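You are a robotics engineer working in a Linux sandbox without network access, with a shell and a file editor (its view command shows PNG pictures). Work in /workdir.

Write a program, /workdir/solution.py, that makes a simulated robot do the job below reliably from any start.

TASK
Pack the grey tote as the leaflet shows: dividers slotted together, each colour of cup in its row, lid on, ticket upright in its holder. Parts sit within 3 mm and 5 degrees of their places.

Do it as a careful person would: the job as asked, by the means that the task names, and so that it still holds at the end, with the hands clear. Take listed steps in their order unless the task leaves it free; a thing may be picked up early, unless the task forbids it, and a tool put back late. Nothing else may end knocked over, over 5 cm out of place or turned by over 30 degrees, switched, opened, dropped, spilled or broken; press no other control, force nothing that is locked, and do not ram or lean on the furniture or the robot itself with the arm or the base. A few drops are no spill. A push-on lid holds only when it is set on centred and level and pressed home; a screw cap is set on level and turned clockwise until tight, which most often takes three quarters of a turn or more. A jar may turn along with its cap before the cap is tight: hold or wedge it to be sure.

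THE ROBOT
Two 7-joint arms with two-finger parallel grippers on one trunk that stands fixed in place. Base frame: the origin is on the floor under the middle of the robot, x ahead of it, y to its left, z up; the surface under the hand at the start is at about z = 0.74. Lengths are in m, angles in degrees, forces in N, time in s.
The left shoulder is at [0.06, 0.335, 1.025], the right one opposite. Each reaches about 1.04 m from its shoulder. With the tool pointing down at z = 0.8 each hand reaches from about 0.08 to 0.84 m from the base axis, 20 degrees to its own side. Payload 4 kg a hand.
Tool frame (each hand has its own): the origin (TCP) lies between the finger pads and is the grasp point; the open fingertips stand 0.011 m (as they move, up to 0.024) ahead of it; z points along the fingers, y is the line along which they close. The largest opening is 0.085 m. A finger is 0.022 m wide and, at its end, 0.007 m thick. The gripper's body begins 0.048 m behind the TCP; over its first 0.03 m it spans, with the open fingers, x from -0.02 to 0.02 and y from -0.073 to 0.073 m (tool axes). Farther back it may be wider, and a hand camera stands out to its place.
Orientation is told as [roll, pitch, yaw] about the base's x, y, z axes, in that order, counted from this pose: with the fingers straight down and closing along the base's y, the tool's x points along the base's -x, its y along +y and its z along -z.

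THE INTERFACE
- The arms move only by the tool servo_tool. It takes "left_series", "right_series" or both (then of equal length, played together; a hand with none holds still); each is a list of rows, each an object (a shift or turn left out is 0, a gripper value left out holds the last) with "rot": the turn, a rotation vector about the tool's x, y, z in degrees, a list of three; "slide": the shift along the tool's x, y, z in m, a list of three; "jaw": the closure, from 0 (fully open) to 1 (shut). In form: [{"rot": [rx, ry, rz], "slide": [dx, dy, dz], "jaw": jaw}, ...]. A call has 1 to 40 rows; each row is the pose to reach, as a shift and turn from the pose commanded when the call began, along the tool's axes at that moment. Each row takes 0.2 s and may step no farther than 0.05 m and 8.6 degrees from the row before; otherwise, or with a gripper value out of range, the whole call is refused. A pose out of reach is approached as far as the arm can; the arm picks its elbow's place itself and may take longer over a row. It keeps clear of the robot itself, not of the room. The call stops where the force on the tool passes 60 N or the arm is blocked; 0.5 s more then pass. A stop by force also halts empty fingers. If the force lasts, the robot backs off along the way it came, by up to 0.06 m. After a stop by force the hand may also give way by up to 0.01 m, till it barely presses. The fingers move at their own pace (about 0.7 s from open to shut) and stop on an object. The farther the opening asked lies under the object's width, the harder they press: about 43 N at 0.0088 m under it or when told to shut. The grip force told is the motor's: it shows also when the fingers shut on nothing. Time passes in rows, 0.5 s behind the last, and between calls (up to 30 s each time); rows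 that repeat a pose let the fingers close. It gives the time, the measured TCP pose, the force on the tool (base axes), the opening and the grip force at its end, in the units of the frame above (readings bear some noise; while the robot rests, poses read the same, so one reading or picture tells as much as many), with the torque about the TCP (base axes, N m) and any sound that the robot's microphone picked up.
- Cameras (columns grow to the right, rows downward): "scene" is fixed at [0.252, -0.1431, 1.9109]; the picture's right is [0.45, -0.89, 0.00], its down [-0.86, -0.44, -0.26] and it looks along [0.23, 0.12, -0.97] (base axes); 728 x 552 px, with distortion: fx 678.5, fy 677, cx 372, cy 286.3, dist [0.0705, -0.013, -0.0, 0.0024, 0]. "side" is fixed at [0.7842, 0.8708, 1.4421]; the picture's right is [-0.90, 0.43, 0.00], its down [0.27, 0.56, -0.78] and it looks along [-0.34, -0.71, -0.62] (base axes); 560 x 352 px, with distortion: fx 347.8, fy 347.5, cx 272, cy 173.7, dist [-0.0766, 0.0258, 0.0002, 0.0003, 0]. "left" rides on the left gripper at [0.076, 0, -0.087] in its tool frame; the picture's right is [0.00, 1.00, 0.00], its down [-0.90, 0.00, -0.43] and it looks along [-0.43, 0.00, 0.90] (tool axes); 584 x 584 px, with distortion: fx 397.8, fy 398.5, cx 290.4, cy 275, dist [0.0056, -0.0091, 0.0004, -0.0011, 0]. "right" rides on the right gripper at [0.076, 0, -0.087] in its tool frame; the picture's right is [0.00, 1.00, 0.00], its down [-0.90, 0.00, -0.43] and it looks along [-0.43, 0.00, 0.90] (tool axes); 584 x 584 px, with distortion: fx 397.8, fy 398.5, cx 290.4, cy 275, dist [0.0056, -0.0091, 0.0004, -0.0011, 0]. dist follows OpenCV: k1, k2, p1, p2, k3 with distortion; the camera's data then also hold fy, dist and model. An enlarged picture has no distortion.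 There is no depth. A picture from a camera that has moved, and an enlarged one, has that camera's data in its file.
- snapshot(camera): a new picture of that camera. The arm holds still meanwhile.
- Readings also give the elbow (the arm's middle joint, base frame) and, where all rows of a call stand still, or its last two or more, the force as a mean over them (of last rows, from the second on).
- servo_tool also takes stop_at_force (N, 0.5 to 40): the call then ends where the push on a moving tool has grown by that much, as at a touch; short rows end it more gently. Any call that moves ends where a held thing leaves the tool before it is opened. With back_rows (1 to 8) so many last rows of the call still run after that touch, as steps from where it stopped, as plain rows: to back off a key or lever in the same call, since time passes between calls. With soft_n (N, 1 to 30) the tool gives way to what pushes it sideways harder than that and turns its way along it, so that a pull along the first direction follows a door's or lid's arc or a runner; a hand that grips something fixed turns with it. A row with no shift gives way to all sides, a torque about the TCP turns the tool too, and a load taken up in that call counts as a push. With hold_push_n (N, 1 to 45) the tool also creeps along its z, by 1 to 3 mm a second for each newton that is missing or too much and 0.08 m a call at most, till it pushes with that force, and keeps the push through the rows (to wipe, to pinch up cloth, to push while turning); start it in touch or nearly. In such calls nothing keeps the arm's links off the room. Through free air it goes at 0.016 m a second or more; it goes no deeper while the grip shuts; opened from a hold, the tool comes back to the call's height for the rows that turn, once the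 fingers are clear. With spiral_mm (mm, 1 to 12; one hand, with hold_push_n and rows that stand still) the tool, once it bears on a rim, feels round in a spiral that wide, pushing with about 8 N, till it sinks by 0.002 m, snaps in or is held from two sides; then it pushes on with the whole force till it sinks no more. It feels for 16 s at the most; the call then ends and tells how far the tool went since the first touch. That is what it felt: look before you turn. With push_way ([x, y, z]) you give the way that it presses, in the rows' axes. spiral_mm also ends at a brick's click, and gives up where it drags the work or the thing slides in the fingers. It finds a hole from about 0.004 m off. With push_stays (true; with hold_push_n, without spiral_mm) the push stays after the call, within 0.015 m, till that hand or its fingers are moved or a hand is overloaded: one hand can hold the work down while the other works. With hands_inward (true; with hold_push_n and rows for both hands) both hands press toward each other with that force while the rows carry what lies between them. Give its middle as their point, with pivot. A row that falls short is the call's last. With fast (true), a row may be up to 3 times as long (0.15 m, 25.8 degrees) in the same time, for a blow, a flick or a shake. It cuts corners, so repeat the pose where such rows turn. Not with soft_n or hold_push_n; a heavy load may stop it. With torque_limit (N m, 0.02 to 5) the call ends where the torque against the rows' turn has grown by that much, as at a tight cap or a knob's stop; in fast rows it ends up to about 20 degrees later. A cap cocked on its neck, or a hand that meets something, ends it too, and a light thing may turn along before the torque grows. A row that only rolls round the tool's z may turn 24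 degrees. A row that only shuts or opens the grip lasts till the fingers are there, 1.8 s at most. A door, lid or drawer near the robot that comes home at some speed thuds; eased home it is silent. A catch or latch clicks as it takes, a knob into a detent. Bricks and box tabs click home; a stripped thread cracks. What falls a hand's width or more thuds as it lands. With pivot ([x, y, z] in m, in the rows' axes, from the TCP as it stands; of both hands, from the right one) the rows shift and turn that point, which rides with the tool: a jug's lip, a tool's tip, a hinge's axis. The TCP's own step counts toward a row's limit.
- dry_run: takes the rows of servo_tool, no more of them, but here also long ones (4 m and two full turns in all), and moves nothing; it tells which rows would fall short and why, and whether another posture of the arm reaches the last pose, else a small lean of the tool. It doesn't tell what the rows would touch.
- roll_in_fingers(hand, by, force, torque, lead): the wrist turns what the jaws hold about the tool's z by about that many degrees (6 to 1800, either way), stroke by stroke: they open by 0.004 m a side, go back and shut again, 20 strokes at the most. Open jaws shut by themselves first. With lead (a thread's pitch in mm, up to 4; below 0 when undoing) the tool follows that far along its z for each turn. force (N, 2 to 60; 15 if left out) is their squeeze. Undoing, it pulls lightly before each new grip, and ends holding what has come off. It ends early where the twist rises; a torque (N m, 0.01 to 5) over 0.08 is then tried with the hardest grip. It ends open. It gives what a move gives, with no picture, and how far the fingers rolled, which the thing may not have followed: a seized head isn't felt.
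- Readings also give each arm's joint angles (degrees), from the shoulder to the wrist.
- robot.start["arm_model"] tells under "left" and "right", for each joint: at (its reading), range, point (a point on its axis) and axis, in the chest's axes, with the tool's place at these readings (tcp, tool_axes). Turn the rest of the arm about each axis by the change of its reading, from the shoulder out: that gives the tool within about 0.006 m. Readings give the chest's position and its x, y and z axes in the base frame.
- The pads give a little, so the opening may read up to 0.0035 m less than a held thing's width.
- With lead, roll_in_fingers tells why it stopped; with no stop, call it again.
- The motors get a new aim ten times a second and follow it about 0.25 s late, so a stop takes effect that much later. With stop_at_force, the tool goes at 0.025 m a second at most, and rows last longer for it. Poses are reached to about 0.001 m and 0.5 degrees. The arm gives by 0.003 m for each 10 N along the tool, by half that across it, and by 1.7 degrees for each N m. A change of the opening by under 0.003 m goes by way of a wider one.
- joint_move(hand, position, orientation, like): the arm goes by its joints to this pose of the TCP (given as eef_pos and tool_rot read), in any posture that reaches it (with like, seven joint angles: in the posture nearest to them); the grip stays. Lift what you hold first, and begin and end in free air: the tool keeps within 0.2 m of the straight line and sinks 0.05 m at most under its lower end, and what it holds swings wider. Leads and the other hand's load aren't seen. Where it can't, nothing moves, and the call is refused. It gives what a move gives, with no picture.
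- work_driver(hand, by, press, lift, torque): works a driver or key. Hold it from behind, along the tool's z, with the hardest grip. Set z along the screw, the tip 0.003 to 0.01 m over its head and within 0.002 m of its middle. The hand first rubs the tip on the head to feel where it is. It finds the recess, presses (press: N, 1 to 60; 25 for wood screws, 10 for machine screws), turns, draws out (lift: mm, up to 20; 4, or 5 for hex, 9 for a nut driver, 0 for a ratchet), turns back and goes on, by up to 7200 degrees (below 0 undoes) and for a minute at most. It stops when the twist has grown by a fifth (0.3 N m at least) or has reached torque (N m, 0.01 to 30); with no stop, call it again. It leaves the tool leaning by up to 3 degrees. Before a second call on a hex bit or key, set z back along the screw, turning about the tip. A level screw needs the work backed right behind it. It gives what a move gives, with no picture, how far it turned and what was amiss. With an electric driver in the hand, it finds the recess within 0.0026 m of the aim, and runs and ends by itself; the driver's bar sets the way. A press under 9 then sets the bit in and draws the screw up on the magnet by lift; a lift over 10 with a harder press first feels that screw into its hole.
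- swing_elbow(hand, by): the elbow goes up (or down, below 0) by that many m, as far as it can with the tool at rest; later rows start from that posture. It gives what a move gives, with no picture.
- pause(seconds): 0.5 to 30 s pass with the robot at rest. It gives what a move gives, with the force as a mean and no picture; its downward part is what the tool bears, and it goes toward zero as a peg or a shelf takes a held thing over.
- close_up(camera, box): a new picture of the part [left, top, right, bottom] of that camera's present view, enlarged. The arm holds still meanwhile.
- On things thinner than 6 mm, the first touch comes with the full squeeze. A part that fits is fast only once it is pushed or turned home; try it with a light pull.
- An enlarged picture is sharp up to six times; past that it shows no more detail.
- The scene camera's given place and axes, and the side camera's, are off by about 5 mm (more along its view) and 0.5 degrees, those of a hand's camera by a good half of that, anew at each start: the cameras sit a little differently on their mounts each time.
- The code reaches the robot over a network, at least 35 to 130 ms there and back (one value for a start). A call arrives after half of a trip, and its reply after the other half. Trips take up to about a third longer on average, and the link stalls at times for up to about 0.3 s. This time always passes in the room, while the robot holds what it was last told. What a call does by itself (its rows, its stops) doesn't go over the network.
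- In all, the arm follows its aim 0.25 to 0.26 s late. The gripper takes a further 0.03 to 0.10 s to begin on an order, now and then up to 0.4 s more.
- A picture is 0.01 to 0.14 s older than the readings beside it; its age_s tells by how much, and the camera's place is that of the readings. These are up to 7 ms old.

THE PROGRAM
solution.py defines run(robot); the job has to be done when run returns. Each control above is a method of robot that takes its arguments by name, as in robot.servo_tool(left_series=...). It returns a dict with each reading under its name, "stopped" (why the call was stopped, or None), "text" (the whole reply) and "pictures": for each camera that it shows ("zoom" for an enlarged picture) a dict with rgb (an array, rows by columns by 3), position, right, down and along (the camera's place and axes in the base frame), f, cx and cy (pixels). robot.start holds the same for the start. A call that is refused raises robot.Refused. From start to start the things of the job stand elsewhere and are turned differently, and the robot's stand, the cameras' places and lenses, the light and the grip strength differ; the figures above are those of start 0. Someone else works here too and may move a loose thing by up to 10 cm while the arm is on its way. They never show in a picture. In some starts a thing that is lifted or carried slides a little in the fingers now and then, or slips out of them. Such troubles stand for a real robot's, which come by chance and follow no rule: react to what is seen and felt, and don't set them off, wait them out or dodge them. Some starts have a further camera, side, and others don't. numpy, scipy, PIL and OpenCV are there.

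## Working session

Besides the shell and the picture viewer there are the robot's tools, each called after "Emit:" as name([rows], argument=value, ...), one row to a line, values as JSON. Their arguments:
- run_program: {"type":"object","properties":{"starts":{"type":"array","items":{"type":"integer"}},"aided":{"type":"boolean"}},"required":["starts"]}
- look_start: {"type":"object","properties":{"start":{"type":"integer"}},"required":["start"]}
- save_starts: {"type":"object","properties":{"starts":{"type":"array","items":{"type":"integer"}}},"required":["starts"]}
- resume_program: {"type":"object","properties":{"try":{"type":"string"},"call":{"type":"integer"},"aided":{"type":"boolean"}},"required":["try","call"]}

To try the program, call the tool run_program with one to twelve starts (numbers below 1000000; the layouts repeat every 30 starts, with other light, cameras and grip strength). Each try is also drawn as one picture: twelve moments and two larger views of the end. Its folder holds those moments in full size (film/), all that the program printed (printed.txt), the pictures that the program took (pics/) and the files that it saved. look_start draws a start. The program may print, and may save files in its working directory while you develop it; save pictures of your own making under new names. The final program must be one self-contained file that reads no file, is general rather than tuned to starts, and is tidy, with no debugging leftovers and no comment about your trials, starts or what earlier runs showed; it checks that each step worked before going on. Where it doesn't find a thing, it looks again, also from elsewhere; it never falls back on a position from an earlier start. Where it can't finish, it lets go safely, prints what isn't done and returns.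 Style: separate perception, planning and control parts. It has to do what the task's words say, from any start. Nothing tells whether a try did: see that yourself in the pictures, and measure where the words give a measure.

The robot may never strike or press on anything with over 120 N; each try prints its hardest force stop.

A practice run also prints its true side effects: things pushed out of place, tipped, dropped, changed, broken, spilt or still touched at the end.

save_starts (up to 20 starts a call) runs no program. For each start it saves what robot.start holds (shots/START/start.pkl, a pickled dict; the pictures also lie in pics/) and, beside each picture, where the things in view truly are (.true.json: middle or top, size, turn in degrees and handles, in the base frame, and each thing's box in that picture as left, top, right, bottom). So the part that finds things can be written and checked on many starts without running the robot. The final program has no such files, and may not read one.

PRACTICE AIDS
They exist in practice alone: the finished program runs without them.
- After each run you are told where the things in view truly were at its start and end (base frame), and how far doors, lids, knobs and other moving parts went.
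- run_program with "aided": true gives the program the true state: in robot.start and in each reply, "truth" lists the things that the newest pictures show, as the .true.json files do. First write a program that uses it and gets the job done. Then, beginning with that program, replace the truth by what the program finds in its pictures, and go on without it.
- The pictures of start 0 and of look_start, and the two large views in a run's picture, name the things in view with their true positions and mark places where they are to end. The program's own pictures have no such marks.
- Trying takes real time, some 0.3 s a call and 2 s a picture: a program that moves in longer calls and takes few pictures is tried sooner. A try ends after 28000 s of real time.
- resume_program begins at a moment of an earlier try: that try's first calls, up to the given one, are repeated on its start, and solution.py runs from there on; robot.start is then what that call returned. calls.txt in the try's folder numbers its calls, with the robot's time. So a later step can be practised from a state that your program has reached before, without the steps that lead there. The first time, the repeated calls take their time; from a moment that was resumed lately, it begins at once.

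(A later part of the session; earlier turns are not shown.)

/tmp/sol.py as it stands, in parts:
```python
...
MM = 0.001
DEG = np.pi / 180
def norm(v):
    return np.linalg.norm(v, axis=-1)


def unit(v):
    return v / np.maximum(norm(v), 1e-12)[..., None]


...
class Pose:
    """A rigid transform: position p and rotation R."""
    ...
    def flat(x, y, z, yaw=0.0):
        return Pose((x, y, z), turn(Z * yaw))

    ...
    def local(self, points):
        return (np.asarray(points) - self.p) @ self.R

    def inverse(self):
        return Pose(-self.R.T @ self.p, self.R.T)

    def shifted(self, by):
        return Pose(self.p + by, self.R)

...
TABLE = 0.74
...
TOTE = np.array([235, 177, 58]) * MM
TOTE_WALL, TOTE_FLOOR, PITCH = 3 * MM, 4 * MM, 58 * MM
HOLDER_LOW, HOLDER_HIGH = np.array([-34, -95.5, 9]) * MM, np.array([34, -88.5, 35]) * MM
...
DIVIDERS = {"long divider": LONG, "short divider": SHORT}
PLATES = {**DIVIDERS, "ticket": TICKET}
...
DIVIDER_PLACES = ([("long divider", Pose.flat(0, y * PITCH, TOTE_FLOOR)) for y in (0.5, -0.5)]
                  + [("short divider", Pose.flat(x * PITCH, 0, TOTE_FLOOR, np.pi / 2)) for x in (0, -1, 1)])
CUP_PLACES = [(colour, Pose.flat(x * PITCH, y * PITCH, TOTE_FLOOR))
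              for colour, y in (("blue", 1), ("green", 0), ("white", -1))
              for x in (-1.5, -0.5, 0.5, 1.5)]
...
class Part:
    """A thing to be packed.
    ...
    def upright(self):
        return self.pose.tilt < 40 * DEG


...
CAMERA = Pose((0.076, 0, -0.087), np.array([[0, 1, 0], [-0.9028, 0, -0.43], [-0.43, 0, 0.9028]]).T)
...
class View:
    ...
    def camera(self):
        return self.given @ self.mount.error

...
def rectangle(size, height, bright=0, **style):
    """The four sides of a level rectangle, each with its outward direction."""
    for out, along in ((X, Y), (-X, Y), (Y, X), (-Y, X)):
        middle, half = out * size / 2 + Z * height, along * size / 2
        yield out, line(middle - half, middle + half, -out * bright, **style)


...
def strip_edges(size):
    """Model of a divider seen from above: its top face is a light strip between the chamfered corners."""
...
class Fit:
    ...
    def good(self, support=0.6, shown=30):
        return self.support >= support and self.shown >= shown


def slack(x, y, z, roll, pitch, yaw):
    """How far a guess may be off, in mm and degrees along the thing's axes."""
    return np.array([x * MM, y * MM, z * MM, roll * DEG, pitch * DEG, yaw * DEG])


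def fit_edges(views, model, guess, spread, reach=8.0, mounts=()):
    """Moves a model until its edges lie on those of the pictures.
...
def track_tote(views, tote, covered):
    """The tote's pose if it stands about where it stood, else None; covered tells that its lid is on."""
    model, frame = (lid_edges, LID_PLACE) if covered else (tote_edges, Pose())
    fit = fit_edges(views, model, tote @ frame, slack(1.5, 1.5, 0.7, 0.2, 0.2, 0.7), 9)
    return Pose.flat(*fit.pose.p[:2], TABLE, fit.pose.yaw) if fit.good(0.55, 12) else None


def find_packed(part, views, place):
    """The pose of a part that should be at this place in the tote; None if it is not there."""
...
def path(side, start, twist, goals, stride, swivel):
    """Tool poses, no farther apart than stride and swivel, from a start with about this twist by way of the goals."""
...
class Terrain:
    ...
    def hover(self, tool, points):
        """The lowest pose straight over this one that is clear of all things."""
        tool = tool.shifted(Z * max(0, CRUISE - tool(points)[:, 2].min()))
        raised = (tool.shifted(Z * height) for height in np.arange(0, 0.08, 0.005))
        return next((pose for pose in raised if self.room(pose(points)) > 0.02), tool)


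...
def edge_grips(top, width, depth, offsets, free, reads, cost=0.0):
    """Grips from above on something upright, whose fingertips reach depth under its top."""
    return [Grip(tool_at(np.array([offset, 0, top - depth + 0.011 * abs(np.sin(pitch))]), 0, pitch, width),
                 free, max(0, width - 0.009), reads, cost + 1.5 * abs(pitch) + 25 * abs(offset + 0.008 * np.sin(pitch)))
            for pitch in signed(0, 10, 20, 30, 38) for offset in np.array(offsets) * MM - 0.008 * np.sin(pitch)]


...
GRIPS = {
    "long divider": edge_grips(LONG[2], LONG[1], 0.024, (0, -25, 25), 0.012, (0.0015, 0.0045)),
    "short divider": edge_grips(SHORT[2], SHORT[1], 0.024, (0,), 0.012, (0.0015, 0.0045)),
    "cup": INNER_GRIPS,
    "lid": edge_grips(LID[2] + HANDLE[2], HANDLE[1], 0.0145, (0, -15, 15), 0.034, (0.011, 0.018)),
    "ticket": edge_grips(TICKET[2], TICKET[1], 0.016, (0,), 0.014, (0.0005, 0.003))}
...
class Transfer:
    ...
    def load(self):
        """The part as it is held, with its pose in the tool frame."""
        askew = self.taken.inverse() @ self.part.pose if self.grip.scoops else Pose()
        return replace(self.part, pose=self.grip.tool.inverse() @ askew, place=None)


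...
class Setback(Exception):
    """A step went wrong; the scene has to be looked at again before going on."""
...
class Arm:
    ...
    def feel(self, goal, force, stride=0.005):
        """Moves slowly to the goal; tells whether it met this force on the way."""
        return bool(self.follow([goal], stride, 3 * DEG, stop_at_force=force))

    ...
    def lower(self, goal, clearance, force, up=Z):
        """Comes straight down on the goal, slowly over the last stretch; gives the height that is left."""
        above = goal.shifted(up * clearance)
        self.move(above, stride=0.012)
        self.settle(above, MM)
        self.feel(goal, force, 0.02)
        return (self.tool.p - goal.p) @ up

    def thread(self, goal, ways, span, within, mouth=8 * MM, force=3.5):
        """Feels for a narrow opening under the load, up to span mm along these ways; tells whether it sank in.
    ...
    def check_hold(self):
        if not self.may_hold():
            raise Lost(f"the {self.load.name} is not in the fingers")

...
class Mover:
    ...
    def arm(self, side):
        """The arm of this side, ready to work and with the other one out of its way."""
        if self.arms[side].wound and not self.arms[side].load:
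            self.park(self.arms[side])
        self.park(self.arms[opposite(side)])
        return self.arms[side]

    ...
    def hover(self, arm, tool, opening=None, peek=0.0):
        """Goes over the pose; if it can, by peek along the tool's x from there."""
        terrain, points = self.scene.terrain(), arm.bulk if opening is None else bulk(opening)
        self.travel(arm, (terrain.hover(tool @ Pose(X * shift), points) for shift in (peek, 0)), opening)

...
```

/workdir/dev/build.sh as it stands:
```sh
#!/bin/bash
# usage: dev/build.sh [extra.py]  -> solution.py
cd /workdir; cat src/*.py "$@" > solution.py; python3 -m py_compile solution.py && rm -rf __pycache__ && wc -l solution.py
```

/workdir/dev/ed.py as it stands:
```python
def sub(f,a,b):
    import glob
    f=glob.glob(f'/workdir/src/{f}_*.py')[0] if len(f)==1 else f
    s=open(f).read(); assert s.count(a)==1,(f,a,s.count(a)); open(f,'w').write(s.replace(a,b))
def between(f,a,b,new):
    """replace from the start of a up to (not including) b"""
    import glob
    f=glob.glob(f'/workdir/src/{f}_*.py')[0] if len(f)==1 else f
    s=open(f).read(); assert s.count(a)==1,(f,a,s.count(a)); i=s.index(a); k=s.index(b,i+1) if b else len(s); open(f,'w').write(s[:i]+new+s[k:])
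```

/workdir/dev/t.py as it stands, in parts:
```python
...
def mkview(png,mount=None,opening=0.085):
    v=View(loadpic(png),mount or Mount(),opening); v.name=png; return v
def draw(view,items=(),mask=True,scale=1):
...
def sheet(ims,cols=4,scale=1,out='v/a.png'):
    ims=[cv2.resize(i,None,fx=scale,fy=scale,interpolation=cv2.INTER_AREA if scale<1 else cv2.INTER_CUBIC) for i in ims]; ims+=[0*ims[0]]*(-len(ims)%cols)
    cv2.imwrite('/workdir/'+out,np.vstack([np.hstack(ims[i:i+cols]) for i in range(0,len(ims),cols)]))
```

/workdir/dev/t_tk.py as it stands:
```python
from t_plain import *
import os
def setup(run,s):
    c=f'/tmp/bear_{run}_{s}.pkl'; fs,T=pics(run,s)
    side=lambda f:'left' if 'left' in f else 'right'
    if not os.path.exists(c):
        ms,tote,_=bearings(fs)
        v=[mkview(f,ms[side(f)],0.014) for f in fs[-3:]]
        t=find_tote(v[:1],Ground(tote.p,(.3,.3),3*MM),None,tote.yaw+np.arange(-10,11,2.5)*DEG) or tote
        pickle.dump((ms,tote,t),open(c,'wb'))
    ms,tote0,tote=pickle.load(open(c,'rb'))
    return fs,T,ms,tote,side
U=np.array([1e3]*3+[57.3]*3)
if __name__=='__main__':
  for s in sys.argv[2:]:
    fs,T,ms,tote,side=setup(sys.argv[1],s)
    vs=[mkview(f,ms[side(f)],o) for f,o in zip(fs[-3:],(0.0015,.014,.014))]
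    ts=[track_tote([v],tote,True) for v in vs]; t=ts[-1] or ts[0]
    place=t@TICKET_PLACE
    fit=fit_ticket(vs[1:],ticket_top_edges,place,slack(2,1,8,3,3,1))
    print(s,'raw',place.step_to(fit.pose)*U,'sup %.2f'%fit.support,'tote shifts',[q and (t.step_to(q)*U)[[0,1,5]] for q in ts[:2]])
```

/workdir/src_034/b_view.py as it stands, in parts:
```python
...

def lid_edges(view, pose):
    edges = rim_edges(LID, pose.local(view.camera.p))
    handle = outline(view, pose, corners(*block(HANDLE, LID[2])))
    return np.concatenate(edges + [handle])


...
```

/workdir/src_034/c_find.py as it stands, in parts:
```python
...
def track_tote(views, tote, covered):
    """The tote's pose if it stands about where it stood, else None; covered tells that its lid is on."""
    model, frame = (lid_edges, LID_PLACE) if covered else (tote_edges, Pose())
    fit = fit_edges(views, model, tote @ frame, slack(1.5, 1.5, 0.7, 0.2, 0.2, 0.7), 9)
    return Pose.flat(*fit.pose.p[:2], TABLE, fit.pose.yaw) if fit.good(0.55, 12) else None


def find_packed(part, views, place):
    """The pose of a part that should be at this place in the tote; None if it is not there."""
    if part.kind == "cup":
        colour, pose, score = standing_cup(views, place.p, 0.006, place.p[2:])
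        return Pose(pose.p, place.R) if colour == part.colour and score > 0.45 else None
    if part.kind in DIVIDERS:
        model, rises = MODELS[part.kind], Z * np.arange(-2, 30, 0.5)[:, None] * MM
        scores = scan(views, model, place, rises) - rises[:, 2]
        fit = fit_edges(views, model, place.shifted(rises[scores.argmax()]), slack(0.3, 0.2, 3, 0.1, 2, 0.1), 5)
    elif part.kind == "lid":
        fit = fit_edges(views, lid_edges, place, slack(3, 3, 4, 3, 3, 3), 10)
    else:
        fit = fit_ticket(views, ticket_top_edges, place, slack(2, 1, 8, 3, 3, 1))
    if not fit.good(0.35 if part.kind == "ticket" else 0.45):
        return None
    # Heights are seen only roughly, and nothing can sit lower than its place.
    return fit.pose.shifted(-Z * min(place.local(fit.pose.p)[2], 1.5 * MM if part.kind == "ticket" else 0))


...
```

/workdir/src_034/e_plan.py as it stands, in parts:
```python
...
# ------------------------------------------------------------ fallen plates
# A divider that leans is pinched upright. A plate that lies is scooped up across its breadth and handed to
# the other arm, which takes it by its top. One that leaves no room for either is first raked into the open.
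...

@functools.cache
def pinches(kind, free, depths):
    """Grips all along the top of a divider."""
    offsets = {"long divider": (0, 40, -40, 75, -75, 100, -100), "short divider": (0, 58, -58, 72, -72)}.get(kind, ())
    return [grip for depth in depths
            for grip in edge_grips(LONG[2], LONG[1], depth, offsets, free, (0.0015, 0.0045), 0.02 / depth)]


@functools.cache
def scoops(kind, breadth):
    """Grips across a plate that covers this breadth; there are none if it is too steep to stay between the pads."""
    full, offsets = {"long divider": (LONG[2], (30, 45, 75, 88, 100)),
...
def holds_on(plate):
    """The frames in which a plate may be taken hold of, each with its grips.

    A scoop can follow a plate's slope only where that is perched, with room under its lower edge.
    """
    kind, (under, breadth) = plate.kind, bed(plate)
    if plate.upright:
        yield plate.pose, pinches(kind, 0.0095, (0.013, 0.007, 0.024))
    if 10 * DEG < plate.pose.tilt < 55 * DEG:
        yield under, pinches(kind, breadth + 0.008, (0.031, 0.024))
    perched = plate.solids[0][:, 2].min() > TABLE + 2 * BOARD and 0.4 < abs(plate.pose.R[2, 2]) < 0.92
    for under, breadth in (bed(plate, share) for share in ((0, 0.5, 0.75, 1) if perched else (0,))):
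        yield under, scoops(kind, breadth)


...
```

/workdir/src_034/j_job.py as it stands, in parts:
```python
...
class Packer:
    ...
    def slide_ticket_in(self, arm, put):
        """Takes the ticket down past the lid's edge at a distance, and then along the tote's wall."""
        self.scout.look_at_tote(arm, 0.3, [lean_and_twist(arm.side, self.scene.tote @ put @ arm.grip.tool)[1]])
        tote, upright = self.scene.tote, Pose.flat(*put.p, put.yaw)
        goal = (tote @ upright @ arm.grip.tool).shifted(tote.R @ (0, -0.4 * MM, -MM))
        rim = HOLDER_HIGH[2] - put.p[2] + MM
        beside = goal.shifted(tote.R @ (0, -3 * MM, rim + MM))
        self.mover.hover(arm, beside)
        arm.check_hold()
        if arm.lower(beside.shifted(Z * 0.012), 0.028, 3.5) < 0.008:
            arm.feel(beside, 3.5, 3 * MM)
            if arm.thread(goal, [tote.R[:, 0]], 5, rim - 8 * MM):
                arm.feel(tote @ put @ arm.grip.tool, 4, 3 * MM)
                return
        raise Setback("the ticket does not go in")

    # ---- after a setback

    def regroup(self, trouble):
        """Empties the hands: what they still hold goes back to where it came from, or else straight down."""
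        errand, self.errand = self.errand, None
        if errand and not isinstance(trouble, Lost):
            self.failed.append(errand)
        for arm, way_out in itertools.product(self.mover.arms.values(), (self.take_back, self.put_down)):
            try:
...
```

View /workdir/v/a.png

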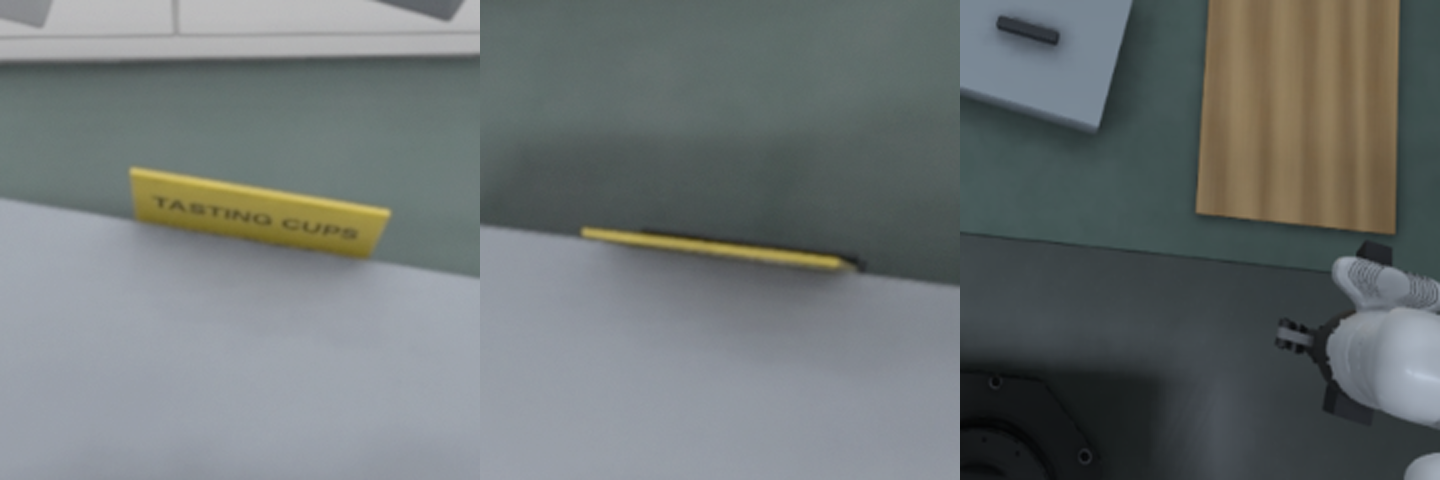

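```bash
cd /workdir && python3 - <<'EOF'
import glob,json
seen=0
for f in sorted(glob.glob('shots/*/pics/*.true.json')):
    for t in json.load(open(f))['things']:
        if ('lid' in t['name'] or 'ticket' in t['name']) and seen<4: print(f,t); seen+=1
EOF
cat dev/x_debug.py; cat dev/x_drops.py | head -60
```

```text
# ---- development only
import pickle, time, traceback
_log = open('log.txt', 'w'); _data = []; _n = [0]; _t0 = time.time(); _job = [None]
np.set_printoptions(precision=1, suppress=True, linewidth=200)
def log(*a): print(f'[{_n[0]}]', *a, file=_log, flush=True)
def _fmt(p): return f'{p.p*1000} yaw {p.yaw/DEG:.1f} tilt {p.tilt/DEG:.1f}'
_K = np.array([1e3, 1e3, 1e3, 57.3, 57.3, 57.3])
_fp = find_packed
def find_packed(part, views, place):
    r = _fp(part, views, place); log('PACKED', part.name, r and place.step_to(r) * _K); return r
_hc = held_cup
def held_cup(view, expected):
    r = _hc(view, expected); log('HELD', None if r is expected else expected.step_to(r) * _K); return r
class _Robot:
    def __init__(s, r): s.r = r; s.start = r.start; s.Refused = r.Refused
    def __getattr__(s, name):
        f = getattr(s.r, name)
        def call(**k):
            d = f(**k); _n[0] += 1
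            if name != 'snapshot':
                side = k.get('hand') or ('left' if 'left_series' in k else 'right'); rows = k.get(side + '_series', [])
                w = np.array(d[side + '_eef_pos']) - WRIST * (Rotation.from_euler('xyz', d[side + '_tool_rot'], degrees=True).as_matrix() @ DOWN)[:, 2] - SHOULDERS[side]
                e = np.array(d[side + '_elbow']) - SHOULDERS[side]; u = unit(w); dev = angle_between(e - u * (e @ u), Z - u * u[2]) / DEG
                log('  ', name[:5], side[0], len(rows), {a: b for a, b in k.items() if a in ('stop_at_force', 'hold_push_n')} or '', np.array(d[side + '_eef_pos']) * 1000, f"w{d[side+'_width']*1000:.1f} el{dev:.0f} F", np.array(d[side + '_wrist_force']), 'J', [round(j) for j in d[side + '_joint angles']], f'L{norm(w)*1000:.0f}', 'STOP ' + d['stopped'][:75] if d['stopped'] else '', ' '.join('SOUND ' + l[:90] for l in d['text'].split('\n') if any(w in l.lower() for w in ('sound', 'click', 'thud', 'heard'))))
            return d
        return call
_look = Arm.look
def _look2(s):
    v = _look(s); stack = [f.name for f in traceback.extract_stack()[:-1] if f.name not in ('run', '_run', '<module>', 'wrapped', '_run_code', '_run_module_as_main', 'run_path', '_run_module_code', 'look_at', 'attempt', 'main', 'serve') and 'solution' in f.filename][-4:]
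    _data.append(dict(call=_n[0], side=s.side, p=s.tool.p, R=s.tool.R, opening=s.opening, mount=(s.mount.error.p, s.mount.error.R), known=s.mount.known, tag='/'.join(stack), sunk=s.grip.sunk if s.load else 0.0,
                      scene=_dump(_job[0].scene), load=s.load and (s.load.kind, s.load.pose.p, s.load.pose.R)))
    pickle.dump(_data, open('data.pkl', 'wb')); log('   look', len(_data) - 1, s.side[0], _data[-1]['tag']); return v
Arm.look = _look2
def _dump(sc):
    P = lambda p: p and (p.p, p.R)
    return dict(tote=P(sc.tote), leaflet=P(sc.leaflet), border=sc.border, loose=[(q.kind, P(q.pose), q.colour) for q in sc.loose], packed=[(q.kind, P(q.pose), q.colour, P(q.place)) for q in sc.packed])
def _wrap(cls, name, before=None, after=None):
    f = getattr(cls, name)
    def wrapped(*a, **k):
        if before: before(*a, **k)
        try: r = f(*a, **k)
        except Setback as e:
            if not hasattr(e, 'seen'): e.seen = 1; log('SETBACK', name, e)
            raise
        if after: after(r, *a, **k)
        return r
    setattr(cls, name, wrapped)
_wrap(Packer, '__init__', after=lambda r, s, robot: _job.__setitem__(0, s))
_wrap(Packer, 'take', lambda s, t, *a: log('TAKE', t.part.name, _fmt(t.part.pose), t.side, f'c{t.cost:.1f} x{t.grip.tool.p[0]*1000:.0f}{"S" if t.grip.scoops else "" if t.put else "R"} free {t.grip.free*1000:.0f} pitch {np.arctan2(-t.grip.tool.R[0,2],-t.grip.tool.R[2,2])/DEG:.0f}'))
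_wrap(Scout, 'take_stock', after=lambda r, s, v: [log('STOCK', p.name, _fmt(p.pose)) for p in s.scene.loose] + [log('STOCK flats', len(s.scene.flats), 'cloth', len(s.scene.cloth), 'tote', _fmt(s.scene.tote))])
_wrap(Scout, 'measure', after=lambda r, s, p, v: log('MEASURE', p.name, _fmt(p.pose), 'shift', (p.pose.p - r.inverse()(p.pose.p)) * 1000))
_wrap(Scout, 'seek_plate', after=lambda r, s, k: log('SEEK', k, r and _fmt(s.scene.loose[-1].pose)))
_wrap(Packer, 'rake', lambda s, t: log('RAKE', t.side, _fmt(t.taken), (t.put.p - t.taken.p) * 1000))
_wrap(Packer, 'hand_over', lambda *a: log('HANDOVER'))
_hp = held_plate
def held_plate(view, kind, expected):
    r = _hp(view, kind, expected); log('HELDPLATE', None if r is expected else expected.step_to(r) * _K); return r
_wrap(Scene, 'move_tote', lambda s, p: log('TOTE', _fmt(p)))
_wrap(Arm, 'lower', after=lambda r, *a: log(f'LOWER left {r*1000:.1f}'))
_wrap(Arm, 'thread', after=lambda r, s, g, *a: log(f'THREAD {r} left {(s.tool.p[2]-g.p[2])*1000:.1f}'))
_wrap(Arm, 'set_fingers', after=lambda r, s, o, **k: s.grip and o == s.grip.hold and log(f'GRIP {s.opening*1000:.1f}'))
_wrap(Packer, 'attempt', lambda s, name, step: log('STEP', name, f't={time.time()-_t0:.0f} cpu={time.process_time():.0f}'))
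_wrap(Packer, 'regroup', lambda s, t: log('REGROUP', t))
_wrap(Packer, 'tamp', after=lambda r, s, d: log('TAMP', _fmt(d.pose)))
_run = run
def run(robot):
    try: _run(_Robot(robot))
    except Exception: traceback.print_exc(file=_log); _log.flush(); raise
    log('END', f't={time.time()-_t0:.0f} cpu={time.process_time():.0f}')

# ---- development only: drops plates and photographs them
def run(robot):
    rob = _Robot(robot); P = Packer(rob); P.begin(); sc = P.scene; rng = np.random.default_rng(int(robot.start['left_eef_pos'][0]*1e4)); out = []
    lid = sc.parts('lid')[0]; where = list(rng.permutation(['tote', 'lid', 'table', 'rim'])) 
    for k, kind in enumerate(['ticket', 'long divider', 'short divider', 'long divider', 'short divider', 'short divider']):
        try:
            parts = sc.parts(kind)
            t = min((plan_transfer(sc, [p], GRIPS[kind], [p.pose], ()) for p in parts), key=lambda t: t.cost + rng.random() if t else 99)
            arm = P.take(t); old = t.part.pose
            w = 'rack' if k in (1, 2) else where.pop() if k else rng.choice(['rack', 'lid', 'table', 'tote'])
            if w == 'rack': pose = Pose.flat(*(old.p + np.append(rng.normal(0, [0.006, 0.015]), 0)), old.yaw + rng.normal(0, 2) * DEG)
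            else:
                c = {'tote': sc.tote.p, 'rim': sc.tote((0.05, 0.07, 0)), 'lid': lid.pose((0, 0.05, 0)), 'table': (sc.tote.p + old.p) / 2}[w]
                pose = Pose.flat(*c[:2], TABLE, old.yaw + rng.normal(0, 25) * DEG)
            P.mover.hover(arm, pose @ arm.grip.tool); arm.load = None; arm.set_fingers(0.03); arm.grip = None
            v = P.mover.look_at(arm, (*pose.p[:2], TABLE + 0.02), 0.36, opening=0.085)
            T = rob.r.snapshot(camera=arm.side)['truth']; _data.append(dict(_data[-1], tag='extra'))
            cand = [q for q in T if kind.split()[0] in q['name'] and all(norm(np.array(q['centre']) - o['centre']) > 0.01 for o in out)
                    and all(norm(np.array(q['centre']) - p.middle) > 0.006 for p in sc.parts(kind))]
            q = min(cand, key=lambda q: norm(np.array(q['centre'][:2]) - pose.p[:2])) if cand else dict(centre=[*pose.p[:2], TABLE + 0.02], yaw=pose.yaw / DEG, name='?')
            log('DROP', kind, w, q); fl = Pose.flat(*q['centre'], q['yaw'] * DEG); first = len(_data)
            for s in (0, 0.55, -0.45):
                P.mover.look_at(arm, fl.p, 0.3, towards(arm.side, fl, Y) * s, broadside(fl))
            out.append(dict(q, kind=kind, where=w, wide=first - 2, first=first)); pickle.dump(out, open('drops.pkl', 'wb'))
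        except Setback as e:
            log('SKIP', e); P.recover(e)
```

```bash
cd /workdir/dev && cat > /tmp/q.py <<'EOF'
import sys; sys.path.insert(0,'/workdir/dev')
from t_tk import *
ims=[]
for s,i,tmax in ((302,3,750),(301,3,780),(306,11,965),(300,11,880)):
    fs,T,ms,tote,side=setup('034',s); rec=[]
    for f,t in list(zip(fs,T))[::-1]:
        if t>tmax or t<tmax-260: continue
        v=mkview(f,ms[side(f)],0.0)
        if norm((v.camera.p-tote.p)[:2])>.25: continue
        fit=fit_edges([v],tote_edges,tote,slack(1.5,1.5,.7,.2,.2,.7),9)
        if fit.good(.55,12): tote=Pose.flat(*fit.pose.p[:2],TABLE,fit.pose.yaw)
        c,pl=CUP_PLACES[i]; g=tote@pl; tcp=(v.given@CAMERA.inverse()).p
        p=find_packed(Part('cup',g,c),[v],g); over=norm((tcp-g.p)[:2])<.015
        rec.append(f'{s} {os.path.basename(f)} t{t} over={over} tote {np.round(tote.p[:2]*1000,1)} {tote.yaw/DEG:.2f} n{fit.shown} s{fit.support:.2f} cup {p and np.round(p.p[:2]*1000,1)} {p and np.round(g.local(p.p)[:2]*1000,1)}')
        if over: ims.append(draw(v,[(tote,tote_edges)]+([(p,cup_rim_edges)] if p else []),False)[:420])
        if sum('over=True' in r for r in rec)>=2 and not over: break
    print('\n'.join(rec[::-1]))
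sheet(ims[:9],3,.78)
EOF
python3 /tmp/q.py
```

```text
302 417_right.png t606.3 over=False tote [605.5  54.7] -101.72 n16 s1.00 cup None None
302 428_right.png t627.3 over=True tote [606.5  54.9] -101.60 n26 s0.62 cup None None
302 435_right.png t635.9 over=True tote [606.8  54.6] -101.65 n23 s0.61 cup [646.1 -44.4] [2.  0.4]
302 438_right.png t640.6 over=False tote [606.   54.5] -101.61 n9 s0.56 cup [645.  -44.9] [2.6 0.1]
302 448_right.png t658.1 over=False tote [606.   54.5] -101.61 n70 s1.00 cup None None
302 454_right.png t667.0 over=False tote [606.8  54.7] -101.60 n64 s1.00 cup None None
302 473_right.png t696.9 over=False tote [606.3  54.9] -101.63 n124 s1.00 cup None None
302 482_right.png t707.8 over=False tote [606.6  54.6] -101.61 n120 s1.00 cup None None
302 496_right.png t733.6 over=False tote [607.   55.6] -101.61 n106 s1.00 cup [645.5 -44.8] [ 3.6 -0.1]
302 507_right.png t746.2 over=False tote [606.7  55.5] -101.61 n96 s1.00 cup [645.3 -44.9] [ 3.6 -0.1]
301 394_right.png t558.4 over=False tote [583.9 -17.4] 25.56 n0 s0.00 cup None None
301 430_right.png t611.6 over=True tote [583.9 -17.4] 25.56 n23 s0.91 cup None None
301 443_right.png t625.0 over=True tote [584.1 -18.3] 25.42 n21 s0.90 cup [638.4  72.6] [1.2 0.8]
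301 458_right.png t652.7 over=False tote [583.  -19.4] 25.43 n71 s0.94 cup None None
301 469_right.png t664.4 over=False tote [583.  -19.4] 25.44 n65 s0.98 cup None None
301 481_right.png t684.1 over=False tote [583.  -19.8] 25.42 n84 s0.99 cup [638.7  71.7] [2.6 0.8]
301 489_right.png t693.7 over=False tote [583.  -19.8] 25.46 n74 s1.00 cup None None
301 508_right.png t722.3 over=False tote [582.6 -18.8] 25.52 n69 s0.80 cup None None
301 510_right.png t725.3 over=False tote [582.3 -19.3] 25.49 n70 s0.99 cup [637.8  72.6] [2.7 1.1]
301 532_right.png t766.3 over=False tote [582.5 -19.4] 25.52 n107 s1.00 cup [638.4  72.3] [3.  0.7]
301 543_right.png t779.5 over=False tote [582.9 -19.6] 25.49 n92 s1.00 cup [638.8  72. ] [3.  0.6]
306 599_right.png t882.0 over=False tote [689.5 -42.9] 79.62 n54 s0.98 cup None None
306 643_right.png t945.2 over=True tote [690.8 -42.1] 79.58 n22 s0.91 cup None None
306 654_right.png t956.8 over=True tote [691.4 -41.7] 79.57 n21 s0.90 cup [765.  34.] [ 0.8 -0.7]
306 656_right.png t959.0 over=False tote [690.7 -42.8] 79.60 n187 s0.98 cup [765.1  34.3] [ 2.2 -1.3]
306 658_right.png t960.8 over=False tote [690.5 -42.6] 79.63 n193 s1.00 cup [764.8  34.6] [ 2.2 -1.2]
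306 661_right.png t963.1 over=False tote [690.4 -43.2] 79.64 n77 s1.00 cup [765.2  34.1] [ 2.5 -1.6]
300 528_right.png t847.4 over=False tote [481.3  58.7] 96.63 n32 s0.94 cup None None
300 537_right.png t868.1 over=True tote [482.7  58.7] 96.64 n23 s0.96 cup None None
300 542_right.png t875.4 over=True tote [483.2  58.5] 96.61 n21 s0.95 cup [530.9 152.7] [ 1.  -0.2]
300 545_right.png t877.8 over=False tote [481.4  59. ] 96.65 n190 s1.00 cup [530.9 153. ] [ 0.6 -2.1]
300 547_right.png t879.4 over=False tote [481.6  59.1] 96.66 n194 s1.00 cup [531.1 153.2] [ 0.8 -2.1]
```

View /workdir/v/a.png

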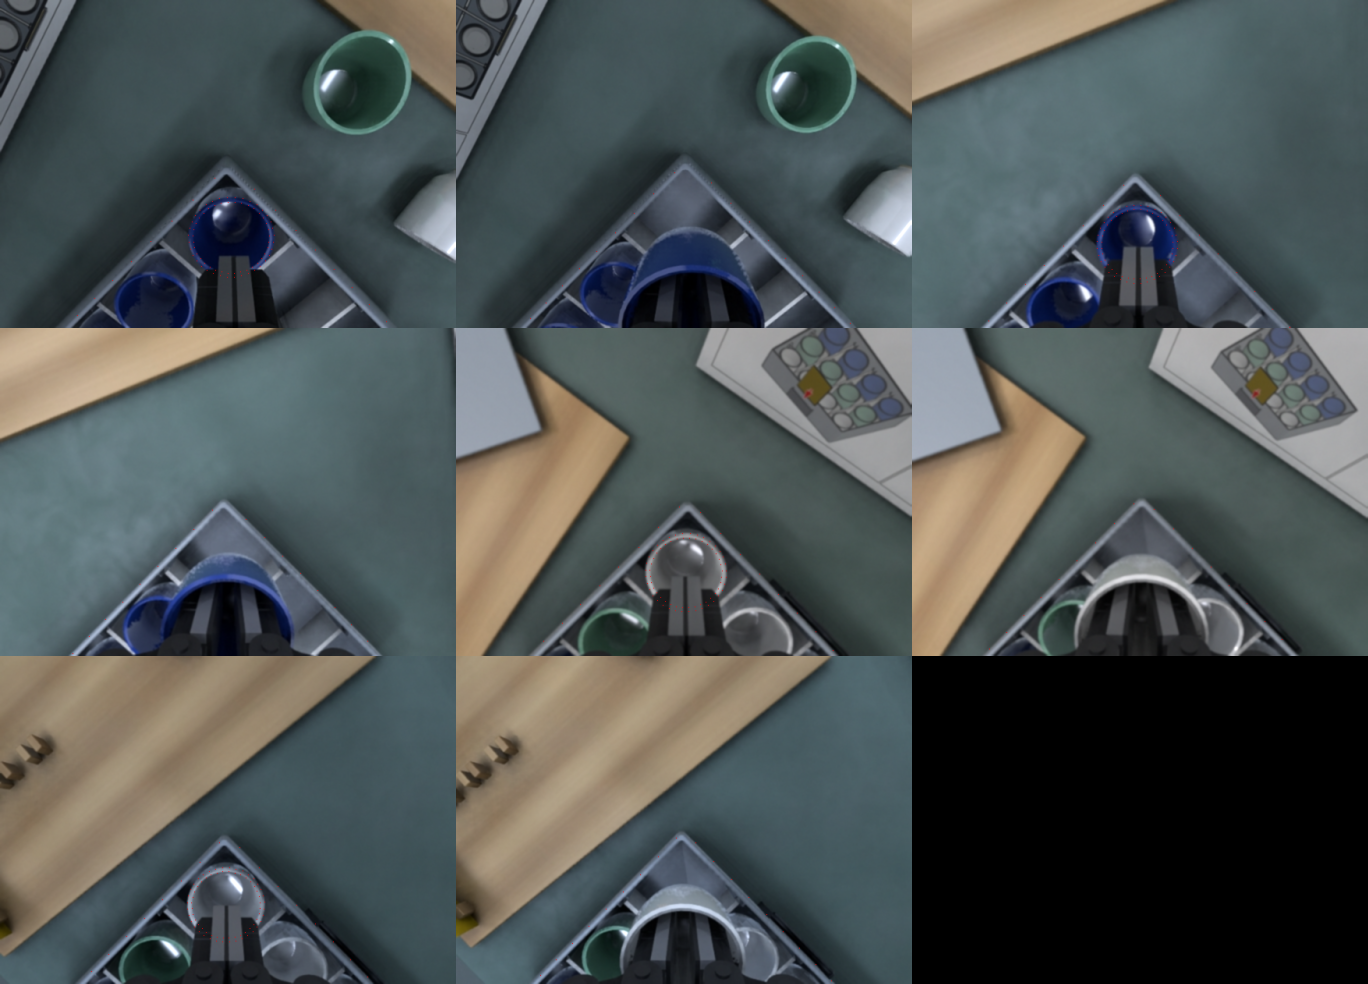

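```bash
cd /workdir/dev && cat > t_rim.py <<'EOF'
from t_tk import *
def collect(run,s):
    c=f'/tmp/over_{run}_{s}.pkl'
    if os.path.exists(c): return pickle.load(open(c,'rb'))
    fs,T,ms,tote,side=setup(run,s); over={}; surv=[]
    for f,t in list(zip(fs,T))[::-1][:-20]:
        v=mkview(f,ms[side(f)],0.0)
        if norm((v.camera.p-tote.p)[:2])>.25: continue
        fit=fit_edges([v],tote_edges,tote,slack(1.5,1.5,.7,.2,.2,.7),9)
        if fit.good(.55,12): tote=Pose.flat(*fit.pose.p[:2],TABLE,fit.pose.yaw)
        tcp=(v.given@CAMERA.inverse()).p
        if len(surv)<2:
            if fit.shown>150 and fit.support>.8 and .3<v.camera.p[2]-TABLE<.34 and sum(find_packed(Part('cup',tote@pl,cc),[v],tote@pl) is not None for cc,pl in CUP_PLACES[::3])>2: surv.append((f,tote))
            continue
        for i,(cc,pl) in enumerate(CUP_PLACES):
            if i not in over and norm((tcp-tote(pl.p))[:2])<.015 and tcp[2]<TABLE+.14: over[i]=f,tote
    vs=[mkview(f,ms[side(f)],0.0) for f,_ in surv]; t=track_tote(vs,surv[0][1],False)
    ref={i:(t@pl).local(find_packed(Part('cup',t@pl,cc),vs,t@pl).p)[:2] for i,(cc,pl) in enumerate(CUP_PLACES)}
    out=[]
    for i,(f,t) in over.items():
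        v=mkview(f,ms[side(f)],0.0); cc,pl=CUP_PLACES[i]; p=find_packed(Part('cup',t@pl,cc),[v],t@pl)
        if p: out.append((s,i,f,ms[side(f)],t,p.p,ref[i]))
    pickle.dump(out,open(c,'wb')); return out
if __name__=='__main__':
    for s in sys.argv[2:]: print(s,len(collect(sys.argv[1],s)))
EOF
(python3 t_rim.py 034 300 301 302 303 304 305) & python3 t_rim.py 034 306 307 308 309 310 311; wait
cat > t_rim2.py <<'EOF'
from t_rim import *
D=[d for s in range(300,312) for d in collect('034',str(s))]
V=[mkview(d[2],d[3],0.0) for d in D]
INNER=TOTE-2*TOTE_WALL
def mk(keep,inner,h=1,bright=0,wall=3,strips=0,margin=0):
    S=[]
    for kind,pl in DIVIDER_PLACES:
        e=strip_edges(DIVIDERS[kind])(None,None)[:-6:2]; S.append(np.stack([pl(e[:,0]),e[:,1]@pl.R.T,e[:,2]@pl.R.T],1))
    def model(view,pose):
        eye=pose.local(view.camera.p); E=list(S) if strips else []
        for (out,outer),(_,inn) in zip(rectangle(TOTE,TOTE[2]-MM,1,trim=6*MM),rectangle(TOTE-2*wall*MM,TOTE[2]-h*MM,bright,trim=6*MM)):
            if out@eye<abs(out)@TOTE/2+margin*MM: E.append(outer)
            else:
                if keep: E.append(outer[::4])
                if inner: E.append(inn)
        return np.concatenate(E)
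    return model
def test(name,model):
    E=[];S=[]
    for (s,i,f,m,t,p,ref),v in zip(D,V):
        fit=fit_edges([v],model,t,slack(1.5,1.5,.7,.2,.2,.7),9); q=Pose.flat(*fit.pose.p[:2],TABLE,fit.pose.yaw)
        e=((q@CUP_PLACES[i][1]).local(p)[:2]-ref)*1000; w=unit(t.local(v.camera.p)[:2]-t.local(p)[:2]); E.append((e@w,e@(-w[1],w[0]),i in(0,3,8,11))); S.append((fit.support,fit.shown))
    E=np.array(E);S=np.array(S); n=norm(E[:,:2])
    print(f'{name:28s} rms {np.sqrt((n**2).mean()):.2f} corner {np.sqrt((n[E[:,2]>0]**2).mean()):.2f} top',np.sort(n)[::-1][:5],'bias',E[:,:2].mean(0),'min support',np.sort(S[:,0])[:3],'min shown',S[:,1].min())
if __name__=='__main__':
    print(len(D))
    test('now',tote_edges)
    test('inner',mk(0,1)); test('inner bright',mk(0,1,bright=-1)); test('inner+keep',mk(1,1)); test('inner h0',mk(0,1,0)); test('inner wall2.5',mk(0,1,wall=2.5))
    test('strips',mk(0,0,strips=1)); test('strips+inner',mk(0,1,strips=1))
EOF
python3 t_rim2.py
```

```text
306 12
307 12
308 12
309 12
310 12
311 12
300 12
301 12
302 12
303 12
304 12
305 12
144
now                          rms 0.80 corner 1.10 top [3.13 2.61 2.41 2.37 2.31] bias [ 0.09 -0.02] min support [0.5  0.61 0.64] min shown 18.0
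inner                        rms 0.43 corner 0.52 top [2.57 1.12 0.95 0.89 0.87] bias [-0.01 -0.05] min support [0.76 0.78 0.79] min shown 40.0
inner bright                 rms 0.38 corner 0.36 top [1.12 0.95 0.89 0.87 0.83] bias [-0.   -0.03] min support [0.76 0.78 0.79] min shown 40.0
inner+keep                   rms 0.43 corner 0.52 top [2.57 1.12 0.95 0.89 0.87] bias [-0.01 -0.05] min support [0.64 0.72 0.73] min shown 40.0
inner h0                     rms 0.45 corner 0.54 top [2.65 1.12 0.83 0.8  0.8 ] bias [-0.06 -0.05] min support [0.76 0.76 0.79] min shown 40.0
inner wall2.5                rms 0.58 corner 0.73 top [2.26 2.13 1.4  1.38 1.31] bias [ 0.2  -0.04] min support [0.76 0.79 0.86] min shown 40.0
strips                       rms 0.55 corner 0.70 top [2.86 2.23 1.28 0.96 0.93] bias [-0.12  0.02] min support [0.31 0.38 0.53] min shown 11.0
strips+inner                 rms 0.46 corner 0.52 top [2.49 1.28 0.93 0.85 0.82] bias [-0.14 -0.  ] min support [0.53 0.63 0.69] min shown 77.0
```

```bash
cd /workdir/dev && cat > t_rim3.py <<'EOF'
from t_tk import *
import t_rim2
mk=t_rim2.mk; t_rim2.V.clear()
MS=[tote_edges,mk(0,1,bright=-1),mk(1,1,bright=-1)]
R=[]
for s in sys.argv[1:]:
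    fs,T,ms,tote,side=setup('034',s)
    for k in range(len(fs)-12,7,-1):
        f=fs[k]; v=mkview(f,ms[side(f)],0.012 if k>=20 else .085)
        if norm((v.camera.p-tote.p)[:2])>.32: continue
        fits=[fit_edges([v],m,tote,slack(1.5,1.5,.7,.2,.2,.7),9) for m in MS]
        if not any(q.good(.55,12) for q in fits): continue
        b=max(fits,key=lambda q:q.support*q.shown)
        if b.good(.7,40): tote=Pose.flat(*b.pose.p[:2],TABLE,b.pose.yaw)
        R.append((int(s),k,*(tote.local(v.camera.p)*1000),*[x for q in fits for x in (q.support,q.shown,*(q.pose.p[:2]*1000),q.pose.yaw/DEG)]))
np.save(f'/tmp/rim_{sys.argv[1]}.npy',np.array(R))
EOF
(python3 t_rim3.py 300 301 302 303 304 305) & python3 t_rim3.py 306 307 308 309 310 311; wait
python3 - <<'EOF'
import numpy as np
np.set_printoptions(precision=2,suppress=True,linewidth=200)
R=np.vstack([np.load(f'/tmp/rim_{s}.npy') for s in (300,306)]); F=R[:,5:].reshape(-1,3,5)
good=(F[...,0]>=.55)&(F[...,1]>=12)
print(len(R),good.sum(0))
for name,sel in (('orbit',R[:,1]<20),('dividers',(R[:,1]>=20)&(R[:,1]<42)),('cups',R[:,1]>=42)):
    out=[]
    for m in range(3):
        ok=sel&good.all(1); r=R[ok]; p=F[ok][:,m,2:]; d=p[1:-1]-(p[2:]+p[:-2])/2; d=d[(r[2:,0]==r[:-2,0])&(np.abs(d).max(1)<5)]
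        out.append((round(np.sqrt((d[:,:2]**2).sum(1).mean()),2),round(d[:,2].std(),3),np.percentile(F[sel][:,m,0],[2,10])))
    print(name,out)
print(R[good[:,0]&~good[:,1]][:,[0,1,2,3,4,5,6,10,11]])
EOF
```

```text
683 [650 682 679]
orbit [(np.float64(0.54), np.float64(0.036), array([0.68, 0.95])), (np.float64(0.53), np.float64(0.035), array([0.68, 0.97])), (np.float64(0.53), np.float64(0.035), array([0.68, 0.92]))]
dividers [(np.float64(1.05), np.float64(0.089), array([0.72, 0.85])), (np.float64(0.89), np.float64(0.088), array([0.76, 0.82])), (np.float64(0.89), np.float64(0.088), array([0.64, 0.78]))]
cups [(np.float64(0.66), np.float64(0.053), array([0.52, 0.81])), (np.float64(0.52), np.float64(0.056), array([0.66, 0.84])), (np.float64(0.52), np.float64(0.057), array([0.6 , 0.73]))]
[]
```

```bash
cd /workdir && cat > /tmp/e.py <<'EOF'
import sys; sys.path.insert(0,'dev')
from ed import *
sub('b','''def lid_edges(view, pose):''','''def open_tote_edges(view, pose):
    """Of each wall's rim the side away from the camera, which is the sharp one."""
    eye = pose.local(view.camera.p)
    outer, inner = (rectangle(TOTE - inset, TOTE[2] - MM, bright, trim=6 * MM)
                    for inset, bright in ((0, 1), (2 * TOTE_WALL, -1)))
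    return np.concatenate([outside if out @ eye < abs(out) @ TOTE / 2 else inside
                           for (out, outside), (_, inside) in zip(outer, inner)])


def lid_edges(view, pose):''')
sub('c','''if covered else (tote_edges, Pose())''','''if covered else (open_tote_edges, Pose())''')
sub('c','''    if not fit.good(0.35 if part.kind == "ticket" else 0.45):
        return None
    # Heights are seen only roughly, and nothing can sit lower than its place.
    return fit.pose.shifted(-Z * min(place.local(fit.pose.p)[2], 1.5 * MM if part.kind == "ticket" else 0))
''','''    # Heights are seen only roughly, but what is much lower than its place stands beside it.
    rise = place.local(fit.pose.p)[2]
    if not fit.good(0.35 if part.kind == "ticket" else 0.45) or rise < -6 * MM:
        return None
    return fit.pose.shifted(-Z * min(rise, 1.5 * MM if part.kind == "ticket" else 0))
''')
between('j','''        rim = HOLDER_HIGH[2] - put.p[2] + MM
''','''    # ---- after a setback''','''        beside = goal.shifted(tote.R @ (0, -3 * MM, TOTE[2] - 6 * MM - put.p[2]))
        self.mover.hover(arm, beside)
        arm.check_hold()
        if arm.lower(beside, 0.026, 3.5) > 5 * MM or not arm.thread(goal, [tote.R[:, 0]], 5, 18 * MM, 0.025):
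            raise Setback("the ticket does not go in")
        arm.feel(tote @ put @ arm.grip.tool, 4, 3 * MM)

''')
between('e','''@functools.cache
def pinches(''','''@functools.cache
def scoops(''','''@functools.cache
def pinches(kind, free, depths):
    """Grips all along the top of a plate."""
    offsets = {"long divider": (0, 40, -40, 75, -75, 100, -100), "short divider": (0, 58, -58, 72, -72),
               "ticket": (0,)}[kind]
    _, width, top = PLATES[kind]
    return [grip for depth in depths
            for grip in edge_grips(top, width, depth, offsets, free, GRIPS[kind][0].reads, 0.02 / depth)]


''')
sub('e','''    if 10 * DEG < plate.pose.tilt < 55 * DEG:''','''    if kind in DIVIDERS and 10 * DEG < plate.pose.tilt < 55 * DEG:''')
sub('e','''# A divider that leans is pinched upright. A plate that lies is scooped''','''# A plate that leans is pinched upright. One that lies is scooped''')
EOF
python3 /tmp/e.py && dev/build.sh && python3 dev/lint.py; grep -n "def slide_ticket_in" -A14 src/j_job.py; cat dev/x_slips.py
```

```text
2565 solution.py
unused: ['__call__', '__matmul__', 'run']
cup_rim_edges {'view', 'pose'}
attrs never read: set() []
480:    def slide_ticket_in(self, arm, put):
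481-        """Takes the ticket down past the lid's edge at a distance, and then along the tote's wall."""
482-        self.scout.look_at_tote(arm, 0.3, [lean_and_twist(arm.side, self.scene.tote @ put @ arm.grip.tool)[1]])
483-        tote, upright = self.scene.tote, Pose.flat(*put.p, put.yaw)
484-        goal = (tote @ upright @ arm.grip.tool).shifted(tote.R @ (0, -0.4 * MM, -MM))
485-        beside = goal.shifted(tote.R @ (0, -3 * MM, TOTE[2] - 6 * MM - put.p[2]))
486-        self.mover.hover(arm, beside)
487-        arm.check_hold()
488-        if arm.lower(beside, 0.026, 3.5) > 5 * MM or not arm.thread(goal, [tote.R[:, 0]], 5, 18 * MM, 0.025):
489-            raise Setback("the ticket does not go in")
490-        arm.feel(tote @ put @ arm.grip.tool, 4, 3 * MM)
491-
492-    # ---- after a setback
493-
494-    def regroup(self, trouble):

# ---- development only: plates only, each dropped once
_steps, _take, _dropped = Packer.steps, Packer.take, set()
Packer.steps = lambda s: [(n, f) for n, f in _steps(s) if 'cup' not in n and 'lid' not in n]
def _take2(s, t, place=None):
    arm = _take(s, t, place)
    if id(place) not in _dropped:
        _dropped.add(id(place)); rng = np.random.default_rng([int(arm.robot.start['left_eef_pos'][0] * 1e4), len(_dropped)])
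        mode = rng.choice(['straight', 'aside', 'tilted'], p=[.2, .45, .35]); log('INJECT', mode)
        tool = arm.aim
        if mode != 'straight': tool = tool.shifted(np.append(rng.normal(0, 0.006, 2), 0))
        if mode == 'tilted': tool = tool @ Pose(R=turn(X * rng.choice([-1, 1]) * rng.uniform(3, 10) * DEG + Z * rng.normal(0, 1.5) * DEG))
        try: s.mover.hover(arm, tool)
        except Setback: pass
        arm.set_fingers(0.02); raise Lost('injected')
    return arm
Packer.take = _take2
```

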